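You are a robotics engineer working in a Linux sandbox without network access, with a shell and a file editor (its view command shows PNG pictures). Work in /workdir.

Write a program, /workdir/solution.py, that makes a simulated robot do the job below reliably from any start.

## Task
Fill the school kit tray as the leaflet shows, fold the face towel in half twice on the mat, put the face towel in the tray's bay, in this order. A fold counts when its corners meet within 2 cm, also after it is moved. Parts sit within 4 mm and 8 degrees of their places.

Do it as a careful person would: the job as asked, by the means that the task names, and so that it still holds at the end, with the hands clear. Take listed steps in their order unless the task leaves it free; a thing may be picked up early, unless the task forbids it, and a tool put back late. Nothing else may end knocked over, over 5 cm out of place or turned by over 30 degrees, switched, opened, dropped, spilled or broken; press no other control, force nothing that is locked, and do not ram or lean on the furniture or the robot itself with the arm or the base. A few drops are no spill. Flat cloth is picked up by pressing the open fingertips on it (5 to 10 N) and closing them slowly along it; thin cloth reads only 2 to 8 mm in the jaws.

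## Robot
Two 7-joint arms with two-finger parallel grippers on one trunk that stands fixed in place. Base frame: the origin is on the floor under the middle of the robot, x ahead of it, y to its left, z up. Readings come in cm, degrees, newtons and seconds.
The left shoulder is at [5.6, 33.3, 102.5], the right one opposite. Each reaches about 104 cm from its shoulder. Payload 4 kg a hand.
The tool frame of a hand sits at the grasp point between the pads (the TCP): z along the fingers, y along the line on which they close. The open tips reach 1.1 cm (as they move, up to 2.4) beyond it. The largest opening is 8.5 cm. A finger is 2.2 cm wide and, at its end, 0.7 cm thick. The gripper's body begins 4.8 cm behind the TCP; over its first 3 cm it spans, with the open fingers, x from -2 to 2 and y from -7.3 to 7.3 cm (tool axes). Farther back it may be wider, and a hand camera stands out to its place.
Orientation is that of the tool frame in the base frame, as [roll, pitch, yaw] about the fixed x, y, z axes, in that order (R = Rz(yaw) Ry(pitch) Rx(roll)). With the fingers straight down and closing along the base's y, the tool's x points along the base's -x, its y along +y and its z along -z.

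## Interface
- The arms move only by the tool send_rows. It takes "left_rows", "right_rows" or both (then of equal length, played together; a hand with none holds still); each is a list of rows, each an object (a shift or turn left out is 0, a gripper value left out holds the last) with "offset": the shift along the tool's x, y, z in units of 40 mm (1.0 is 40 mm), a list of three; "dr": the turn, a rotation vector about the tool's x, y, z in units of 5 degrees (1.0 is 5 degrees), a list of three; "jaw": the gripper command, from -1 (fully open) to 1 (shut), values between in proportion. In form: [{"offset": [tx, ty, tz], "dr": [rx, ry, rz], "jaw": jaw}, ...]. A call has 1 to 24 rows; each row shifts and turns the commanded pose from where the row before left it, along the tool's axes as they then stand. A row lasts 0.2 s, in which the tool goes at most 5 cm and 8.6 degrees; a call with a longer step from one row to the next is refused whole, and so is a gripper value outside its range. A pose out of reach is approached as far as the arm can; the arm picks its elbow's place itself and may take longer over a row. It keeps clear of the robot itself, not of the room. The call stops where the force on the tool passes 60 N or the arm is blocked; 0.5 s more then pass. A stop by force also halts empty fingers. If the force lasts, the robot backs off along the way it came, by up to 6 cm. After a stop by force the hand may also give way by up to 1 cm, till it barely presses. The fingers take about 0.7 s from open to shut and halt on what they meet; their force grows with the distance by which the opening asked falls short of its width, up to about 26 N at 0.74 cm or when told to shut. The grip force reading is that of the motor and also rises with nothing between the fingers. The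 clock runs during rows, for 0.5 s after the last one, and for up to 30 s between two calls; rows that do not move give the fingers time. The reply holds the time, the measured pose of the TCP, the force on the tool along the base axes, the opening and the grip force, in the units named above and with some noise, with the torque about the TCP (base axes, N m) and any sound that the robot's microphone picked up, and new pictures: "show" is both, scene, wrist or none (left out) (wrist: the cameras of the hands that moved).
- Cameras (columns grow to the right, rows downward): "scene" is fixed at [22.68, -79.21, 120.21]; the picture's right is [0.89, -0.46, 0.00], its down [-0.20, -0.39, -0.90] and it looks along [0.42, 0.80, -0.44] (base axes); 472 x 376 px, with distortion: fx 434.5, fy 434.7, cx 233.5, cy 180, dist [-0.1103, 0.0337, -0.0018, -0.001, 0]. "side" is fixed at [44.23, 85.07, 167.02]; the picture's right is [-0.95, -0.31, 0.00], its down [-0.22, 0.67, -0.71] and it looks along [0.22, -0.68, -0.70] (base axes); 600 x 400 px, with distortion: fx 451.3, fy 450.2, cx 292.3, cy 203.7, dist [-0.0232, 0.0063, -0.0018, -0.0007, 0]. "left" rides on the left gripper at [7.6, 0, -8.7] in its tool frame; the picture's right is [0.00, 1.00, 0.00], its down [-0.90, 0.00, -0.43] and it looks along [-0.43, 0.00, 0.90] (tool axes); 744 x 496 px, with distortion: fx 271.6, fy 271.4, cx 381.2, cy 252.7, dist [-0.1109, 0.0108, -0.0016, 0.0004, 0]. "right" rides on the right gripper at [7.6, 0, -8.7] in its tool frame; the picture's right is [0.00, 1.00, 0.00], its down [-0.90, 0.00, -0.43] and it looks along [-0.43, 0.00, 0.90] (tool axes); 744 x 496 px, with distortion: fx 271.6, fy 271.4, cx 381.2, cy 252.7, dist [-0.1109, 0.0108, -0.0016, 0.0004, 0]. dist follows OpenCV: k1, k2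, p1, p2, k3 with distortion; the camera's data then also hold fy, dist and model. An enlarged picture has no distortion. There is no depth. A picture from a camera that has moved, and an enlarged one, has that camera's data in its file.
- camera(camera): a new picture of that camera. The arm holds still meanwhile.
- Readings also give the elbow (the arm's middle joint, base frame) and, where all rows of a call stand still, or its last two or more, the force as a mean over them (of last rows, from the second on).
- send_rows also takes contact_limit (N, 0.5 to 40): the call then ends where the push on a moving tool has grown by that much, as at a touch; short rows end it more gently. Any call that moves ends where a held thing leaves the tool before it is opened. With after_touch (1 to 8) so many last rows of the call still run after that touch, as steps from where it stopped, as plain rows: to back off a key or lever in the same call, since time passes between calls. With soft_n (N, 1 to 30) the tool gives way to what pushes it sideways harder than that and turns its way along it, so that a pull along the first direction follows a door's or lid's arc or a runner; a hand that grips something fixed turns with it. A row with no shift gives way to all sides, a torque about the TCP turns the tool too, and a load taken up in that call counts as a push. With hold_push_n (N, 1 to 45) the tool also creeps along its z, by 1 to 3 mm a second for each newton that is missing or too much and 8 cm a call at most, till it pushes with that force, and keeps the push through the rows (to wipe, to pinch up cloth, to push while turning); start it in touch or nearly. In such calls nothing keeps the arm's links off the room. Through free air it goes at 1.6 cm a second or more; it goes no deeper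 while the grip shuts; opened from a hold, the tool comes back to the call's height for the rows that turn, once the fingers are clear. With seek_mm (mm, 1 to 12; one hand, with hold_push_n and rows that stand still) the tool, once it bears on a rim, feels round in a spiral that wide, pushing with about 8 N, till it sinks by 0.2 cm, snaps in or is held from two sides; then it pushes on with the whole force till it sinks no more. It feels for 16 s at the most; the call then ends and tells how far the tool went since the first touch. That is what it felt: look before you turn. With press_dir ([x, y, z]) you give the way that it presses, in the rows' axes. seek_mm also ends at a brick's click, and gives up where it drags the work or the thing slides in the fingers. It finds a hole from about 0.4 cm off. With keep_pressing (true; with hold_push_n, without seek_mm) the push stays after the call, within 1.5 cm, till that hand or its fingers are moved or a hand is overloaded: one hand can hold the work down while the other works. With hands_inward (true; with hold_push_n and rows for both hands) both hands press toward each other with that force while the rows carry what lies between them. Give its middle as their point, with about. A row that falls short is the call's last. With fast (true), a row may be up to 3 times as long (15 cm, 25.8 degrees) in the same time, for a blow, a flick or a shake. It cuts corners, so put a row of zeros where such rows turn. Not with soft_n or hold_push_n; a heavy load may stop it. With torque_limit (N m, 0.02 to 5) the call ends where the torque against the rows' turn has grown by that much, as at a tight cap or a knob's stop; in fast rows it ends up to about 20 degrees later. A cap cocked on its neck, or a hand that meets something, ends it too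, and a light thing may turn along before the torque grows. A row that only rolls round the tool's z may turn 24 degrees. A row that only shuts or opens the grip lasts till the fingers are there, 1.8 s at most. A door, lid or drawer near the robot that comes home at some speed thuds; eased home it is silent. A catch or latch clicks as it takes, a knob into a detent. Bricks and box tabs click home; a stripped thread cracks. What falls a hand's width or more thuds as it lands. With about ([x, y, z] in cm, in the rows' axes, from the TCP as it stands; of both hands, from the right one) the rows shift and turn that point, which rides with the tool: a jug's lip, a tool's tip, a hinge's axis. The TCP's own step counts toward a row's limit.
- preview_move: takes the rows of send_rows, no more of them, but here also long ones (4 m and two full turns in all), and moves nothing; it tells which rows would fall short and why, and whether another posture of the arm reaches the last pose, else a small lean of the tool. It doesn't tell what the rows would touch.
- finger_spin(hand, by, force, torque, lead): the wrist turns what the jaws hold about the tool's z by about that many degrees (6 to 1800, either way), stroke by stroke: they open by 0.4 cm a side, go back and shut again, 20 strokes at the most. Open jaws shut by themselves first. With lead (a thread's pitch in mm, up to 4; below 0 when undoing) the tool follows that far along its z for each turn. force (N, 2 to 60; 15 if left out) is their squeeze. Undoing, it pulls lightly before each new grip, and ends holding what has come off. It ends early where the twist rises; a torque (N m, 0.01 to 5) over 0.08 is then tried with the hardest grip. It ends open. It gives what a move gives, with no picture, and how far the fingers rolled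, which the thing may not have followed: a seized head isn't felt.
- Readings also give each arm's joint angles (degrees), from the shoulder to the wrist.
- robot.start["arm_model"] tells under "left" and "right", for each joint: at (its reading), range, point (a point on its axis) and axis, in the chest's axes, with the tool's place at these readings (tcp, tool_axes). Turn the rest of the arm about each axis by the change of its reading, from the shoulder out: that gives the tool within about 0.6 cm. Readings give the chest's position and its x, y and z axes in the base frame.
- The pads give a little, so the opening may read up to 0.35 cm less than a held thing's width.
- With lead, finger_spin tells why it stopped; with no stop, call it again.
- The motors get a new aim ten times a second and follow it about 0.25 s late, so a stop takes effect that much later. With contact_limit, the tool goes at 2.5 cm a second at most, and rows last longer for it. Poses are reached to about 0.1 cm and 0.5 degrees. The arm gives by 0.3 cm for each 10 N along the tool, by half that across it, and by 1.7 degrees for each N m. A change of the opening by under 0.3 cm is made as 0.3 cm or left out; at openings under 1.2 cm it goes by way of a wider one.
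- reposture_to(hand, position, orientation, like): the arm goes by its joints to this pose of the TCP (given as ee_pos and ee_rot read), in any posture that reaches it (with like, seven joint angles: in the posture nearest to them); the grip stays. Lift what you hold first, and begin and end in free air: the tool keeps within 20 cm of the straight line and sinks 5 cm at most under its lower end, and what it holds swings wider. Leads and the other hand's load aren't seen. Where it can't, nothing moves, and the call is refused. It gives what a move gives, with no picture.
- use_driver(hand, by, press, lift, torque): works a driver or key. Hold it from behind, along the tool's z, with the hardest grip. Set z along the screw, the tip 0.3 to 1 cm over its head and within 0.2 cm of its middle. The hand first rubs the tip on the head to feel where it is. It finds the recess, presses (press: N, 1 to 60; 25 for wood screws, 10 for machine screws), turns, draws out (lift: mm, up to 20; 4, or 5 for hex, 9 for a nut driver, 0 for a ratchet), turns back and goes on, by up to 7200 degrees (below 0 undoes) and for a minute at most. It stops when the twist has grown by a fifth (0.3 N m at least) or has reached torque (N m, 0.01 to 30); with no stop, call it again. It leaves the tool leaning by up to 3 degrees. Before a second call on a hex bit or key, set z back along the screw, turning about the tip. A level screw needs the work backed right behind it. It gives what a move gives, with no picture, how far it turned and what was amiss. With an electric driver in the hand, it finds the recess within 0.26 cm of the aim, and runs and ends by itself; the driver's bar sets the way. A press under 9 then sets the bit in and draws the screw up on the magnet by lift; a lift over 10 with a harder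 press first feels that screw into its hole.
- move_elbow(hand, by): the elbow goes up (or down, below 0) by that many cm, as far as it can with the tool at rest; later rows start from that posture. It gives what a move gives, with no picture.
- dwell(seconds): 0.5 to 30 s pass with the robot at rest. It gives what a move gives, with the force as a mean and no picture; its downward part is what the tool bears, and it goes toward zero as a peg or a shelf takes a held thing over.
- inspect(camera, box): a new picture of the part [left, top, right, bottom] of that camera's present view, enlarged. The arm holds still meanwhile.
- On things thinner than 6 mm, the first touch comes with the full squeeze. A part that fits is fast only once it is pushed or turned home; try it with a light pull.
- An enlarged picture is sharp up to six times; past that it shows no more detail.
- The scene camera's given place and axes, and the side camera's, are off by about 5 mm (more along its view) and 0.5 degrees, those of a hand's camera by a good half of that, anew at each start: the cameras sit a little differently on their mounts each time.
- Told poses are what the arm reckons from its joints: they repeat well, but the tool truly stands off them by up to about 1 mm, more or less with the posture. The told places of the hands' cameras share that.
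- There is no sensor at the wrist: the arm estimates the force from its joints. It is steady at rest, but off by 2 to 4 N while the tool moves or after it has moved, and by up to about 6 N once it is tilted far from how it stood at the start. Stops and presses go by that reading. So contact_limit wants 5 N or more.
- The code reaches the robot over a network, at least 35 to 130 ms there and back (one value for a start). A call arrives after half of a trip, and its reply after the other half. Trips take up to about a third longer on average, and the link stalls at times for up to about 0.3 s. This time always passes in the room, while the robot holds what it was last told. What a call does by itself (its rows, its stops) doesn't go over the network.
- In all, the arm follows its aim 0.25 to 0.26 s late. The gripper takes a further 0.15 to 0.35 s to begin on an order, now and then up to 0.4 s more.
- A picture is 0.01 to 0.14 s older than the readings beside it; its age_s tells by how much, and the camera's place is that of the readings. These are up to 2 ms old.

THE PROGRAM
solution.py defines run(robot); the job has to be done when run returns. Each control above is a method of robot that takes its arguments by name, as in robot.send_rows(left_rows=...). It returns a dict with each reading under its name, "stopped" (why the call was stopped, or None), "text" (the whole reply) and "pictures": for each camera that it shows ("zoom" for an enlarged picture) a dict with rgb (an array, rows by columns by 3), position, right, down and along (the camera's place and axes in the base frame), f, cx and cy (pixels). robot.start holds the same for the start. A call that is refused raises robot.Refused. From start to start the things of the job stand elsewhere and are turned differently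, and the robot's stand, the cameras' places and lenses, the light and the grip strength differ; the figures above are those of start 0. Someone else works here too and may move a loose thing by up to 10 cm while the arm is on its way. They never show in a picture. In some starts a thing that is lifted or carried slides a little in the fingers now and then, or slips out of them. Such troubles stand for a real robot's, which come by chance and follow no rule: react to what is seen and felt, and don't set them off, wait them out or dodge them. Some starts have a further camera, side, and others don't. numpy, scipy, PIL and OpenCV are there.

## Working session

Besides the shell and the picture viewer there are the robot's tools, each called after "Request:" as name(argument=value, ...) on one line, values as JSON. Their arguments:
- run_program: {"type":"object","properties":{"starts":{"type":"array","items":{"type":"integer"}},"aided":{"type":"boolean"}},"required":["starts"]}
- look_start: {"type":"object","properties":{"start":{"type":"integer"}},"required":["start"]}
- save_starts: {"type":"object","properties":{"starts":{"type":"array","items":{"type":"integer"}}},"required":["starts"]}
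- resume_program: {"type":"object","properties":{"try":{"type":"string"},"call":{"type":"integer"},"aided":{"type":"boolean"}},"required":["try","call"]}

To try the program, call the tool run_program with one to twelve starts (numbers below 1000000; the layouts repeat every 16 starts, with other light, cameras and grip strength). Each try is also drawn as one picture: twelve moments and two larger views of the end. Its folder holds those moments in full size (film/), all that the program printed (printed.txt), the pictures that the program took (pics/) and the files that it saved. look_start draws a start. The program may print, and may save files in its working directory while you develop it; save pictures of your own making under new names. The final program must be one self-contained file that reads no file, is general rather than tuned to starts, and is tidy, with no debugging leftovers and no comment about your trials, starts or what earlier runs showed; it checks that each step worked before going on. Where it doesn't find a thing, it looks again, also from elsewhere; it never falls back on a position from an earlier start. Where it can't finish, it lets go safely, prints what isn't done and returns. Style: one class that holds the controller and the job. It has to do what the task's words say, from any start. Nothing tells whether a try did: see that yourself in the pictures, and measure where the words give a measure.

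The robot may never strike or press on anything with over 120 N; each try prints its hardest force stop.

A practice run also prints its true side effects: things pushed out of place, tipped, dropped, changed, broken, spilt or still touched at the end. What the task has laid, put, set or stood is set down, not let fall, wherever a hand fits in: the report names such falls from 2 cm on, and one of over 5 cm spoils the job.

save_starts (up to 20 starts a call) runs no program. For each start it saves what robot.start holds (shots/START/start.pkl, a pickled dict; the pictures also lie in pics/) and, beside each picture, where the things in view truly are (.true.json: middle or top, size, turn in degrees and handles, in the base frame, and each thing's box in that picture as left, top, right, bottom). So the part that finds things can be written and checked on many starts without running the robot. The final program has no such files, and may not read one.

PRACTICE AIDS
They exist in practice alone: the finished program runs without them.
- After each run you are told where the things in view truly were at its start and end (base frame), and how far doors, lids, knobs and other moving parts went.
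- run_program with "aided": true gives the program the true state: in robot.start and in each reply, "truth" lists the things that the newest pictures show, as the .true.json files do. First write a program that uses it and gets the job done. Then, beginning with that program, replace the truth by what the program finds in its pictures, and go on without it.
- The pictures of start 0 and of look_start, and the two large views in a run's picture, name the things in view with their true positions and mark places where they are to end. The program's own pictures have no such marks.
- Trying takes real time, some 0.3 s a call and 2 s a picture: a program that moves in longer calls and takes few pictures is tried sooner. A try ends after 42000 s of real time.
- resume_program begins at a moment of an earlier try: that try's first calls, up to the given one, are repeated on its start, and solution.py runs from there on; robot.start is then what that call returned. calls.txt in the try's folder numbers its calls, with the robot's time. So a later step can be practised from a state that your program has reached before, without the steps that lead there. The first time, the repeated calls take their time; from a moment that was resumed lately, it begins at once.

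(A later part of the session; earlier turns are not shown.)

Request:
run_program(starts=[247,274,279,281,290,295,297,306,275,276,282,286], aided=true)

```text
start 247: the program ran to its end; ended at 63 s after 35 calls; force stops 0; side effects: kit towel is still touched; picture: runs/044_start247/film.png
truly, at the start (base frame, cm): crayon box middle [37.3, 51.1, 77.7], turned 96.0 degrees; yellow squared notebook middle [45.6, 67.7, 80.6], turned -8.0 degrees; eraser middle [30.1, 75.1, 75.8], turned -47.0 degrees; pencil tube middle [32.7, 61.6, 78.0], turned -121.0 degrees; glue stick middle [24.0, 54.2, 77.2], turned -35.0 degrees; highlighter middle [25.8, 71.3, 77.5], turned -47.0 degrees; face towel middle [58.3, 41.8, 73.3], its own corners [[36.3, 39.0, 73.3], [60.3, 20.6, 73.4], [79.2, 44.4, 73.3], [55.2, 62.7, 73.6]], 100% lying open; mat top [57.4, 43.9, 73.0], turned -45.0 degrees; tray's bay top [75.4, 17.4, 73.4], turned -45.0 degrees; notebook stand middle [45.6, 67.7, 74.6], turned -8.0 degrees
truly, at the end (base frame, cm): crayon box middle [37.3, 51.1, 77.7], turned 96.0 degrees; yellow squared notebook middle [45.6, 67.7, 80.6], turned -8.0 degrees; eraser middle [30.1, 75.1, 75.8], turned -47.0 degrees; pencil tube middle [32.7, 61.6, 78.0], turned -121.0 degrees; glue stick middle [24.0, 54.2, 77.2], turned -35.0 degrees; highlighter middle [25.8, 71.3, 77.5], turned -47.0 degrees; face towel middle [60.4, 39.3, 74.1], its own corners [[38.9, 35.3, 73.3], [60.3, 21.3, 77.4], [78.3, 44.2, 77.4], [57.0, 59.8, 73.6]], 95% lying open; mat top [57.4, 43.9, 73.0], turned -45.0 degrees; tray's bay top [75.4, 17.4, 73.4], turned -45.0 degrees; leaflet middle [78.9, 60.8, 86.3], turned -46.0 degrees; kit tray middle [78.9, 20.9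, 74.7], turned -45.0 degrees; notebook stand middle [45.6, 67.7, 74.6], turned -8.0 degrees
ERROR TypeError('Logged.check_layers() takes 2 positional arguments but 3 were given')

start 274: the program ran to its end; ended at 60 s after 35 calls; force stops 0; side effects: kit towel is still touched; picture: runs/044_start274/film.png
truly, at the start (base frame, cm): crayon box middle [32.7, 72.0, 77.7], turned 179.0 degrees; yellow squared notebook middle [51.5, 68.9, 80.6], turned -42.0 degrees; eraser middle [28.1, 68.3, 75.8], turned -66.0 degrees; pencil tube middle [36.0, 51.7, 78.0], turned -53.0 degrees; glue stick middle [25.9, 58.4, 77.2], turned -82.0 degrees; highlighter middle [30.2, 62.4, 77.5], turned -19.0 degrees; face towel middle [55.1, 44.1, 73.3], its own corners [[32.9, 43.3, 73.3], [55.1, 22.8, 73.4], [76.1, 44.7, 73.3], [53.8, 64.8, 74.0]], 100% lying open; mat top [57.4, 43.9, 73.0], turned -45.0 degrees; tray's bay top [75.4, 17.4, 73.4], turned -45.0 degrees; notebook stand middle [51.5, 68.9, 74.6], turned -42.0 degrees
truly, at the end (base frame, cm): crayon box middle [32.7, 72.0, 77.7], turned 179.0 degrees; yellow squared notebook middle [51.5, 68.9, 80.6], turned -42.0 degrees; pencil tube middle [36.0, 51.7, 78.0], turned -53.0 degrees; glue stick middle [25.9, 58.4, 77.2], turned -82.0 degrees; highlighter middle [30.2, 62.4, 77.5], turned -19.0 degrees; face towel middle [56.8, 41.4, 74.2], its own corners [[35.2, 39.3, 73.3], [55.1, 23.4, 77.8], [75.3, 44.9, 77.4], [55.2, 61.9, 73.6]], 93% lying open; mat top [57.4, 43.9, 73.0], turned -45.0 degrees; tray's bay top [75.4, 17.4, 73.4], turned -45.0 degrees; leaflet middle [81.2, 61.7, 86.3], turned -39.0 degrees; kit tray middle [78.9, 20.9, 74.7], turned -45.0 degrees; notebook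 stand middle [51.5, 68.9, 74.6], turned -42.0 degrees
ERROR TypeError('Logged.check_layers() takes 2 positional arguments but 3 were given')

start 279: the program ran to its end; ended at 64 s after 35 calls; force stops 0; side effects: kit towel is still touched; picture: runs/044_start279/film.png
truly, at the start (base frame, cm): crayon box middle [37.3, 51.1, 77.7], turned 96.0 degrees; yellow squared notebook middle [45.6, 67.7, 80.6], turned -8.0 degrees; eraser middle [30.1, 75.1, 75.8], turned -47.0 degrees; pencil tube middle [32.7, 61.6, 78.0], turned -121.0 degrees; glue stick middle [24.0, 54.2, 77.2], turned -35.0 degrees; highlighter middle [25.8, 71.3, 77.5], turned -47.0 degrees; face towel middle [58.2, 41.9, 73.3], its own corners [[36.3, 39.0, 73.3], [60.3, 20.6, 73.4], [79.2, 44.4, 73.3], [55.2, 62.7, 73.6]], 100% lying open; mat top [57.3, 43.9, 73.0], turned -45.0 degrees; tray's bay top [75.4, 17.4, 73.4], turned -45.0 degrees; notebook stand middle [45.6, 67.7, 74.6], turned -8.0 degrees
truly, at the end (base frame, cm): crayon box middle [37.3, 51.1, 77.7], turned 96.0 degrees; yellow squared notebook middle [45.6, 67.7, 80.6], turned -8.0 degrees; eraser middle [30.1, 75.1, 75.8], turned -47.0 degrees; pencil tube middle [32.7, 61.6, 78.0], turned -121.0 degrees; glue stick middle [24.0, 54.2, 77.2], turned -35.0 degrees; highlighter middle [25.8, 71.3, 77.5], turned -47.0 degrees; face towel middle [60.4, 39.5, 74.2], its own corners [[38.9, 35.7, 73.3], [60.0, 21.4, 77.7], [78.4, 44.4, 77.5], [57.3, 59.9, 73.6]], 93% lying open; mat top [57.3, 43.9, 73.0], turned -45.0 degrees; tray's bay top [75.4, 17.4, 73.4], turned -45.0 degrees; leaflet middle [78.9, 60.8, 86.3], turned -46.0 degrees; kit tray middle [78.9, 20.9, 74.7], turned -45.0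 degrees; notebook stand middle [45.6, 67.7, 74.6], turned -8.0 degrees
ERROR TypeError('Logged.check_layers() takes 2 positional arguments but 3 were given')

start 281: the program ran to its end; ended at 63 s after 35 calls; force stops 0; side effects: kit towel is still touched; picture: runs/044_start281/film.png
truly, at the start (base frame, cm): crayon box middle [29.1, 71.6, 77.7], turned -64.0 degrees; yellow squared notebook middle [47.2, 74.9, 80.6], turned -84.0 degrees; eraser middle [25.5, 65.9, 75.8], turned -77.0 degrees; pencil tube middle [42.6, 63.5, 78.0], turned 87.0 degrees; glue stick middle [34.9, 58.6, 77.2], turned -74.0 degrees; highlighter middle [22.2, 62.5, 77.5], turned -50.0 degrees; face towel middle [60.6, 45.9, 73.3], its own corners [[38.5, 44.1, 73.3], [61.5, 24.6, 73.4], [81.6, 47.3, 73.3], [58.6, 66.9, 73.6]], 100% lying open; mat top [57.4, 43.9, 73.0], turned -45.0 degrees; tray's bay top [75.4, 17.4, 73.4], turned -45.0 degrees; notebook stand middle [47.2, 74.9, 74.6], turned -84.0 degrees
truly, at the end (base frame, cm): crayon box middle [29.1, 71.6, 77.7], turned -64.0 degrees; yellow squared notebook middle [47.2, 74.9, 80.6], turned -84.0 degrees; eraser middle [25.5, 65.9, 75.8], turned -77.0 degrees; pencil tube middle [42.6, 63.5, 78.0], turned 87.0 degrees; glue stick middle [34.9, 58.6, 77.2], turned -74.0 degrees; highlighter middle [22.2, 62.5, 77.5], turned -50.0 degrees; face towel middle [62.5, 43.2, 74.2], its own corners [[40.9, 40.4, 73.3], [61.4, 25.3, 77.6], [80.8, 47.3, 77.4], [60.3, 63.9, 73.6]], 94% lying open; mat top [57.4, 43.9, 73.0], turned -45.0 degrees; tray's bay top [75.4, 17.4, 73.4], turned -45.0 degrees; leaflet middle [83.9, 60.9, 86.3], turned -47.0 degrees; kit tray middle [78.9, 20.9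, 74.7], turned -45.0 degrees; notebook stand middle [47.2, 74.9, 74.6], turned -84.0 degrees
ERROR TypeError('Logged.check_layers() takes 2 positional arguments but 3 were given')

start 290: the program ran to its end; ended at 65 s after 36 calls; force stops 0; side effects: kit towel is still touched; picture: runs/044_start290/film.png
truly, at the start (base frame, cm): crayon box middle [32.7, 72.0, 77.7], turned 179.0 degrees; yellow squared notebook middle [51.5, 68.9, 80.6], turned -42.0 degrees; eraser middle [28.1, 68.3, 75.8], turned -66.0 degrees; pencil tube middle [36.0, 51.7, 78.0], turned -53.0 degrees; glue stick middle [25.9, 58.4, 77.2], turned -82.0 degrees; highlighter middle [30.2, 62.4, 77.5], turned -19.0 degrees; face towel middle [55.1, 44.1, 73.3], its own corners [[32.9, 43.3, 73.3], [55.1, 22.8, 73.4], [76.1, 44.7, 73.3], [53.8, 64.8, 74.0]], 100% lying open; mat top [57.4, 43.9, 73.0], turned -45.0 degrees; tray's bay top [75.4, 17.4, 73.4], turned -45.0 degrees; notebook stand middle [51.5, 68.9, 74.6], turned -42.0 degrees
truly, at the end (base frame, cm): crayon box middle [32.7, 72.0, 77.7], turned 179.0 degrees; yellow squared notebook middle [51.5, 68.9, 80.6], turned -42.0 degrees; pencil tube middle [36.0, 51.7, 78.0], turned -53.0 degrees; glue stick middle [25.9, 58.4, 77.2], turned -82.0 degrees; highlighter middle [30.2, 62.4, 77.5], turned -19.0 degrees; face towel middle [57.0, 41.7, 74.0], its own corners [[35.3, 39.8, 73.3], [54.9, 23.4, 77.3], [75.3, 44.7, 77.3], [55.6, 62.2, 73.6]], 95% lying open; mat top [57.4, 43.9, 73.0], turned -45.0 degrees; tray's bay top [75.4, 17.4, 73.4], turned -45.0 degrees; leaflet middle [81.2, 61.7, 86.3], turned -39.0 degrees; kit tray middle [78.9, 20.9, 74.7], turned -45.0 degrees;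 notebook stand middle [51.5, 68.9, 74.6], turned -42.0 degrees
ERROR TypeError('Logged.check_layers() takes 2 positional arguments but 3 were given')

start 295: the program ran to its end; ended at 66 s after 35 calls; force stops 0; side effects: kit towel is still touched; picture: runs/044_start295/film.png
truly, at the start (base frame, cm): crayon box middle [37.3, 51.1, 77.7], turned 96.0 degrees; yellow squared notebook middle [45.6, 67.7, 80.6], turned -8.0 degrees; eraser middle [30.1, 75.1, 75.8], turned -47.0 degrees; pencil tube middle [32.7, 61.6, 78.0], turned -121.0 degrees; glue stick middle [24.0, 54.2, 77.2], turned -35.0 degrees; highlighter middle [25.8, 71.3, 77.5], turned -47.0 degrees; face towel middle [58.3, 41.8, 73.3], its own corners [[36.3, 39.0, 73.3], [60.3, 20.6, 73.4], [79.2, 44.4, 73.3], [55.2, 62.7, 73.6]], 100% lying open; mat top [57.4, 43.9, 73.0], turned -45.0 degrees; tray's bay top [75.4, 17.4, 73.4], turned -45.0 degrees; notebook stand middle [45.6, 67.7, 74.6], turned -8.0 degrees
truly, at the end (base frame, cm): crayon box middle [37.3, 51.1, 77.7], turned 96.0 degrees; yellow squared notebook middle [45.6, 67.7, 80.6], turned -8.0 degrees; eraser middle [30.1, 75.1, 75.8], turned -47.0 degrees; pencil tube middle [32.7, 61.6, 78.0], turned -121.0 degrees; glue stick middle [24.0, 54.2, 77.2], turned -35.0 degrees; highlighter middle [25.8, 71.3, 77.5], turned -47.0 degrees; face towel middle [60.3, 39.4, 74.1], its own corners [[38.9, 35.4, 73.3], [60.0, 21.2, 77.7], [78.3, 44.3, 77.2], [56.9, 59.9, 73.6]], 94% lying open; mat top [57.4, 43.9, 73.0], turned -45.0 degrees; tray's bay top [75.4, 17.4, 73.4], turned -45.0 degrees; leaflet middle [78.9, 60.8, 86.3], turned -46.0 degrees; kit tray middle [78.9, 20.9, 74.7],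 turned -45.0 degrees; notebook stand middle [45.6, 67.7, 74.6], turned -8.0 degrees
ERROR TypeError('Logged.check_layers() takes 2 positional arguments but 3 were given')

start 297: the program ran to its end; ended at 60 s after 35 calls; force stops 0; side effects: kit towel is still touched; picture: runs/044_start297/film.png
truly, at the start (base frame, cm): crayon box middle [29.1, 71.6, 77.7], turned -64.0 degrees; yellow squared notebook middle [47.2, 74.9, 80.6], turned -84.0 degrees; eraser middle [25.5, 65.9, 75.8], turned -77.0 degrees; pencil tube middle [42.6, 63.5, 78.0], turned 87.0 degrees; glue stick middle [34.9, 58.6, 77.2], turned -74.0 degrees; highlighter middle [22.2, 62.5, 77.5], turned -50.0 degrees; face towel middle [60.6, 45.9, 73.3], its own corners [[38.5, 44.1, 73.3], [61.5, 24.6, 73.4], [81.6, 47.3, 73.3], [58.6, 66.9, 73.6]], 100% lying open; mat top [57.4, 43.9, 73.0], turned -45.0 degrees; tray's bay top [75.4, 17.4, 73.4], turned -45.0 degrees; notebook stand middle [47.2, 74.9, 74.6], turned -84.0 degrees
truly, at the end (base frame, cm): crayon box middle [29.1, 71.6, 77.7], turned -64.0 degrees; yellow squared notebook middle [47.2, 74.9, 80.6], turned -84.0 degrees; eraser middle [25.5, 65.9, 75.8], turned -77.0 degrees; pencil tube middle [42.6, 63.5, 78.0], turned 87.0 degrees; glue stick middle [34.9, 58.6, 77.2], turned -74.0 degrees; highlighter middle [22.2, 62.5, 77.5], turned -50.0 degrees; face towel middle [62.7, 43.4, 74.1], its own corners [[41.0, 40.6, 73.3], [61.5, 25.2, 77.6], [80.8, 47.3, 77.4], [60.5, 64.0, 73.6]], 94% lying open; mat top [57.4, 43.9, 73.0], turned -45.0 degrees; tray's bay top [75.4, 17.4, 73.4], turned -45.0 degrees; leaflet middle [83.9, 60.9, 86.3], turned -47.0 degrees; kit tray middle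 [78.9, 20.9, 74.7], turned -45.0 degrees; notebook stand middle [47.2, 74.9, 74.6], turned -84.0 degrees
ERROR TypeError('Logged.check_layers() takes 2 positional arguments but 3 were given')

start 306: the program ran to its end; ended at 65 s after 36 calls; force stops 0; side effects: kit towel is still touched; picture: runs/044_start306/film.png
truly, at the start (base frame, cm): crayon box middle [32.7, 72.0, 77.7], turned 179.0 degrees; yellow squared notebook middle [51.5, 68.9, 80.6], turned -42.0 degrees; eraser middle [28.1, 68.3, 75.8], turned -66.0 degrees; pencil tube middle [36.0, 51.7, 78.0], turned -53.0 degrees; glue stick middle [25.9, 58.4, 77.2], turned -82.0 degrees; highlighter middle [30.2, 62.4, 77.5], turned -19.0 degrees; face towel middle [55.1, 44.1, 73.3], its own corners [[32.9, 43.3, 73.3], [55.1, 22.8, 73.4], [76.1, 44.7, 73.3], [53.8, 64.8, 74.0]], 100% lying open; mat top [57.4, 43.9, 73.0], turned -45.0 degrees; tray's bay top [75.4, 17.4, 73.4], turned -45.0 degrees; notebook stand middle [51.5, 68.9, 74.6], turned -42.0 degrees
truly, at the end (base frame, cm): crayon box middle [32.7, 72.0, 77.7], turned 179.0 degrees; yellow squared notebook middle [51.5, 68.9, 80.6], turned -42.0 degrees; eraser middle [28.1, 68.3, 75.8], turned -66.0 degrees; pencil tube middle [36.0, 51.7, 78.0], turned -53.0 degrees; glue stick middle [25.9, 58.4, 77.2], turned -82.0 degrees; highlighter middle [30.2, 62.4, 77.5], turned -19.0 degrees; face towel middle [57.0, 41.6, 74.1], its own corners [[35.3, 39.8, 73.3], [55.0, 23.4, 77.9], [75.2, 44.7, 77.3], [55.7, 62.2, 73.6]], 95% lying open; mat top [57.4, 43.9, 73.0], turned -45.0 degrees; tray's bay top [75.4, 17.4, 73.4], turned -45.0 degrees; leaflet middle [81.2, 61.7, 86.3], turned -39.0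 degrees; kit tray middle [78.9, 20.9, 74.7], turned -45.0 degrees; notebook stand middle [51.5, 68.9, 74.6], turned -42.0 degrees
ERROR TypeError('Logged.check_layers() takes 2 positional arguments but 3 were given')

start 275: the program ran to its end; ended at 70 s after 37 calls; force stops 0; side effects: kit towel is still touched; picture: runs/044_start275/film.png
truly, at the start (base frame, cm): crayon box middle [65.9, 22.9, 77.7], turned -142.0 degrees; yellow squared notebook middle [84.7, 19.8, 80.6], turned -121.0 degrees; eraser middle [76.1, 23.3, 75.8], turned -97.0 degrees; pencil tube middle [64.7, 15.3, 78.0], turned -20.0 degrees; glue stick middle [67.1, 31.4, 77.2], turned -101.0 degrees; highlighter middle [55.4, 26.0, 77.5], turned -110.0 degrees; face towel middle [72.0, -6.9, 73.3], its own corners [[58.3, 10.6, 73.3], [54.7, -19.4, 73.4], [84.8, -23.7, 73.3], [88.4, 6.3, 73.6]], 100% lying open; mat top [71.6, -4.5, 73.0], turned -90.0 degrees; tray's bay top [65.6, -36.0, 73.4], turned -90.0 degrees; kit tray middle [70.6, -36.0, 74.7], turned -90.0 degrees; notebook stand middle [84.7, 19.8, 74.6], turned -121.0 degrees
truly, at the end (base frame, cm): crayon box middle [65.9, 22.9, 77.7], turned -142.0 degrees; yellow squared notebook middle [84.7, 19.8, 80.6], turned -121.0 degrees; eraser middle [76.1, 23.3, 75.8], turned -97.0 degrees; pencil tube middle [64.7, 15.3, 78.0], turned -20.0 degrees; glue stick middle [67.1, 31.4, 77.2], turned -101.0 degrees; highlighter middle [55.4, 26.0, 77.5], turned -110.0 degrees; face towel middle [68.7, -6.6, 74.1], its own corners [[58.8, 10.3, 77.3], [55.0, -19.1, 77.8], [80.9, -23.5, 73.3], [84.9, 6.5, 73.6]], 96% lying open; mat top [71.6, -4.5, 73.0], turned -90.0 degrees; tray's bay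 top [65.6, -36.0, 73.4], turned -90.0 degrees; kit tray middle [70.6, -36.0, 74.7], turned -90.0 degrees; notebook stand middle [84.7, 19.8, 74.6], turned -121.0 degrees; leaflet middle [100.4, -12.6, 86.3], turned -91.0 degrees
truly, parts that move: left steel cupboard door turns from 0 (shut) to 105 (open) degrees: 0 at the start, 0 to 0 on the way, 0 at the end
ERROR TypeError('Logged.check_layers() takes 2 positional arguments but 3 were given')

start 276: the program ran to its end; ended at 65 s after 36 calls; force stops 0; side effects: kit towel is still touched; picture: runs/044_start276/film.png
truly, at the start (base frame, cm): crayon box middle [75.8, 25.6, 77.7], turned 145.0 degrees; yellow squared notebook middle [73.8, 36.3, 80.6], turned -117.0 degrees; eraser middle [61.7, 43.8, 75.8], turned -84.0 degrees; pencil tube middle [64.0, 33.7, 78.0], turned -138.0 degrees; glue stick middle [65.6, 40.4, 77.2], turned -79.0 degrees; highlighter middle [67.6, 47.4, 77.5], turned -79.0 degrees; face towel middle [70.9, 3.6, 73.3], its own corners [[53.2, 17.0, 73.3], [57.5, -13.0, 73.4], [87.6, -9.2, 73.3], [83.3, 20.6, 73.6]], 100% lying open; mat top [71.6, 5.5, 73.0], turned -90.0 degrees; tray's bay top [65.6, -26.0, 73.4], turned -90.0 degrees; tall riser middle [18.0, 90.5, 79.0], turned 0.0 degrees; purple notebook pack middle [17.5, 98.5, 83.9], turned 0.0 degrees; kit tray middle [70.6, -26.0, 74.7], turned -90.0 degrees; blue notebook pack middle [17.5, 104.5, 83.9], turned 0.0 degrees
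truly, at the end (base frame, cm): crayon box middle [75.8, 25.6, 77.7], turned 145.0 degrees; yellow squared notebook middle [73.8, 36.3, 80.6], turned -117.0 degrees; eraser middle [61.7, 43.8, 75.8], turned -84.0 degrees; pencil tube middle [64.0, 33.7, 78.0], turned -138.0 degrees; glue stick middle [65.6, 40.4, 77.2], turned -79.0 degrees; highlighter middle [67.6, 47.4, 77.5], turned -79.0 degrees; face towel middle [67.2, 2.7, 74.2], its own corners [[53.7, 16.7, 77.5], [57.6, -12.6, 78.2], [83.0, -10.7, 73.3], [79.7, 19.3, 73.6]], 93% lying open; mat top [71.6, 5.5, 73.0], turned -90.0 degrees; tray's bay top [65.6, -26.0, 73.4], turned -90.0 degrees; kit tray middle [70.6, -26.0, 74.7], turned -90.0 degrees; notebook stand middle [73.8, 36.3, 74.6], turned -117.0 degrees; leaflet middle [98.7, -3.0, 86.3], turned -92.0 degrees
truly, parts that move: left steel cupboard door turns from 0 (shut) to 105 (open) degrees: 0 at the start, 0 to 0 on the way, 0 at the end
ERROR TypeError('Logged.check_layers() takes 2 positional arguments but 3 were given')

start 282: the program ran to its end; ended at 64 s after 37 calls; force stops 0; side effects: kit towel is still touched; picture: runs/044_start282/film.png
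truly, at the start (base frame, cm): crayon box middle [61.7, 32.2, 77.7], turned -85.0 degrees; yellow squared notebook middle [77.4, 20.4, 80.6], turned -113.0 degrees; eraser middle [71.9, 36.0, 75.8], turned -119.0 degrees; pencil tube middle [66.2, 23.7, 78.0], turned -22.0 degrees; glue stick middle [55.7, 17.4, 77.2], turned -90.0 degrees; highlighter middle [67.0, 36.2, 77.5], turned -79.0 degrees; face towel middle [70.7, -7.5, 73.3], its own corners [[56.2, 9.3, 73.3], [54.0, -20.9, 73.4], [84.3, -23.6, 73.3], [86.4, 6.5, 73.6]], 100% lying open; mat top [71.6, -4.5, 73.0], turned -90.0 degrees; tray's bay top [65.6, -36.0, 73.4], turned -90.0 degrees; notebook stand middle [77.4, 20.4, 74.6], turned -113.0 degrees; kit tray middle [70.6, -36.0, 74.7], turned -90.0 degrees
truly, at the end (base frame, cm): crayon box middle [61.7, 32.2, 77.7], turned -85.0 degrees; yellow squared notebook middle [77.4, 20.4, 80.6], turned -113.0 degrees; eraser middle [71.9, 36.0, 75.8], turned -119.0 degrees; pencil tube middle [66.2, 23.7, 78.0], turned -22.0 degrees; glue stick middle [55.7, 17.4, 77.2], turned -90.0 degrees; highlighter middle [67.0, 36.2, 77.5], turned -79.0 degrees; face towel middle [66.7, -7.6, 74.1], its own corners [[56.5, 8.4, 77.2], [54.2, -20.3, 77.5], [79.5, -23.7, 73.3], [82.1, 6.4, 73.6]], 91% lying open; mat top [71.6, -4.5, 73.0], turned -90.0 degrees; tray's bay top [65.6, -36.0, 73.4], turned -90.0 degrees; notebook stand middle [77.4, 20.4, 74.6], turned -113.0 degrees; kit tray middle [70.6, -36.0, 74.7], turned -90.0 degrees
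truly, parts that move: left steel cupboard door turns from 0 (shut) to 105 (open) degrees: 0 at the start, 0 to 0 on the way, 0 at the end
ERROR TypeError('Logged.check_layers() takes 2 positional arguments but 3 were given')

start 286: the program ran to its end; ended at 59 s after 35 calls; force stops 0; side effects: kit towel is still touched; picture: runs/044_start286/film.png
truly, at the start (base frame, cm): crayon box middle [57.0, 25.9, 77.7], turned -162.0 degrees; yellow squared notebook middle [79.3, 32.8, 80.6], turned -64.0 degrees; eraser middle [73.0, 45.2, 75.8], turned -72.0 degrees; pencil tube middle [63.9, 51.0, 78.0], turned -29.0 degrees; glue stick middle [66.5, 29.3, 77.2], turned -67.0 degrees; highlighter middle [66.7, 40.0, 77.5], turned -84.0 degrees; face towel middle [74.3, 2.7, 73.3], its own corners [[58.0, 17.8, 73.3], [59.2, -12.4, 73.4], [89.6, -11.8, 73.3], [88.4, 18.4, 73.6]], 100% lying open; mat top [71.6, 5.5, 73.0], turned -90.0 degrees; tray's bay top [65.6, -26.0, 73.4], turned -90.0 degrees; kit tray middle [70.6, -26.0, 74.7], turned -90.0 degrees; notebook stand middle [79.3, 32.8, 74.6], turned -64.0 degrees
truly, at the end (base frame, cm): crayon box middle [57.0, 25.9, 77.7], turned -162.0 degrees; yellow squared notebook middle [79.3, 32.8, 80.6], turned -64.0 degrees; eraser middle [73.0, 45.2, 75.8], turned -72.0 degrees; pencil tube middle [63.9, 51.0, 78.0], turned -29.0 degrees; glue stick middle [66.5, 29.3, 77.2], turned -67.0 degrees; highlighter middle [66.7, 40.0, 77.5], turned -84.0 degrees; face towel middle [70.6, 1.9, 74.2], its own corners [[58.5, 16.9, 77.5], [59.4, -11.9, 78.1], [84.7, -13.2, 73.3], [84.8, 17.0, 73.6]], 94% lying open; mat top [71.6, 5.5, 73.0], turned -90.0 degrees; tray's bay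 top [65.6, -26.0, 73.4], turned -90.0 degrees; kit tray middle [70.6, -26.0, 74.7], turned -90.0 degrees; notebook stand middle [79.3, 32.8, 74.6], turned -64.0 degrees; leaflet middle [99.8, 16.3, 86.3], turned -88.0 degrees
truly, parts that move: left steel cupboard door turns from 0 (shut) to 105 (open) degrees: 0 at the start, 0 to 0 on the way, 0 at the end
ERROR TypeError('Logged.check_layers() takes 2 positional arguments but 3 were given')
```

```bash
cd /workdir && grep -n "check_layers" -r src/*.py && cat mk.sh && wc -l src/*.py
```

```text
src/dev2.py:56:    def check_layers(self, layers):
src/dev2.py:59:        super().check_layers(layers)
src/f_towel.py:80:        self.check_layers(layers)
src/f_towel.py:82:    def check_layers(self, layers, share=1.):
src/f_towel.py:101:            self.check_layers(layers, .85)
src/f_towel.py:104:            self.check_layers(layers, .7)
src/f_towel.py:266:            self.check_layers(4)
src/f_towel.py:272:        self.check_layers(1)
#!/bin/bash
cd /workdir/src; cat a_head.py a_see.py b_move.py c_see.py d_plan.py e_parts.py $( [ -f f_towel.py ] && echo f_towel.py ) dev.py dev2.py "$@" > ../solution.py; python -m py_compile ../solution.py && wc -l ../solution.py
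     1 src/_q.py
   294 src/a_head.py
   268 src/a_see.py
    68 src/aid1.py
   184 src/b_move.py
   276 src/c_see.py
   140 src/d_plan.py
    47 src/dev.py
   105 src/dev2.py
   256 src/e_parts.py
   326 src/f_towel.py
     6 src/x0.py
    24 src/x1.py
    33 src/x10.py
     7 src/x11.py
     7 src/x12.py
    31 src/x2.py
     9 src/x3.py
    15 src/x4.py
    61 src/x5.py
    50 src/x6.py
    60 src/x7.py
    58 src/x8.py
    74 src/x9.py
  2400 total
```

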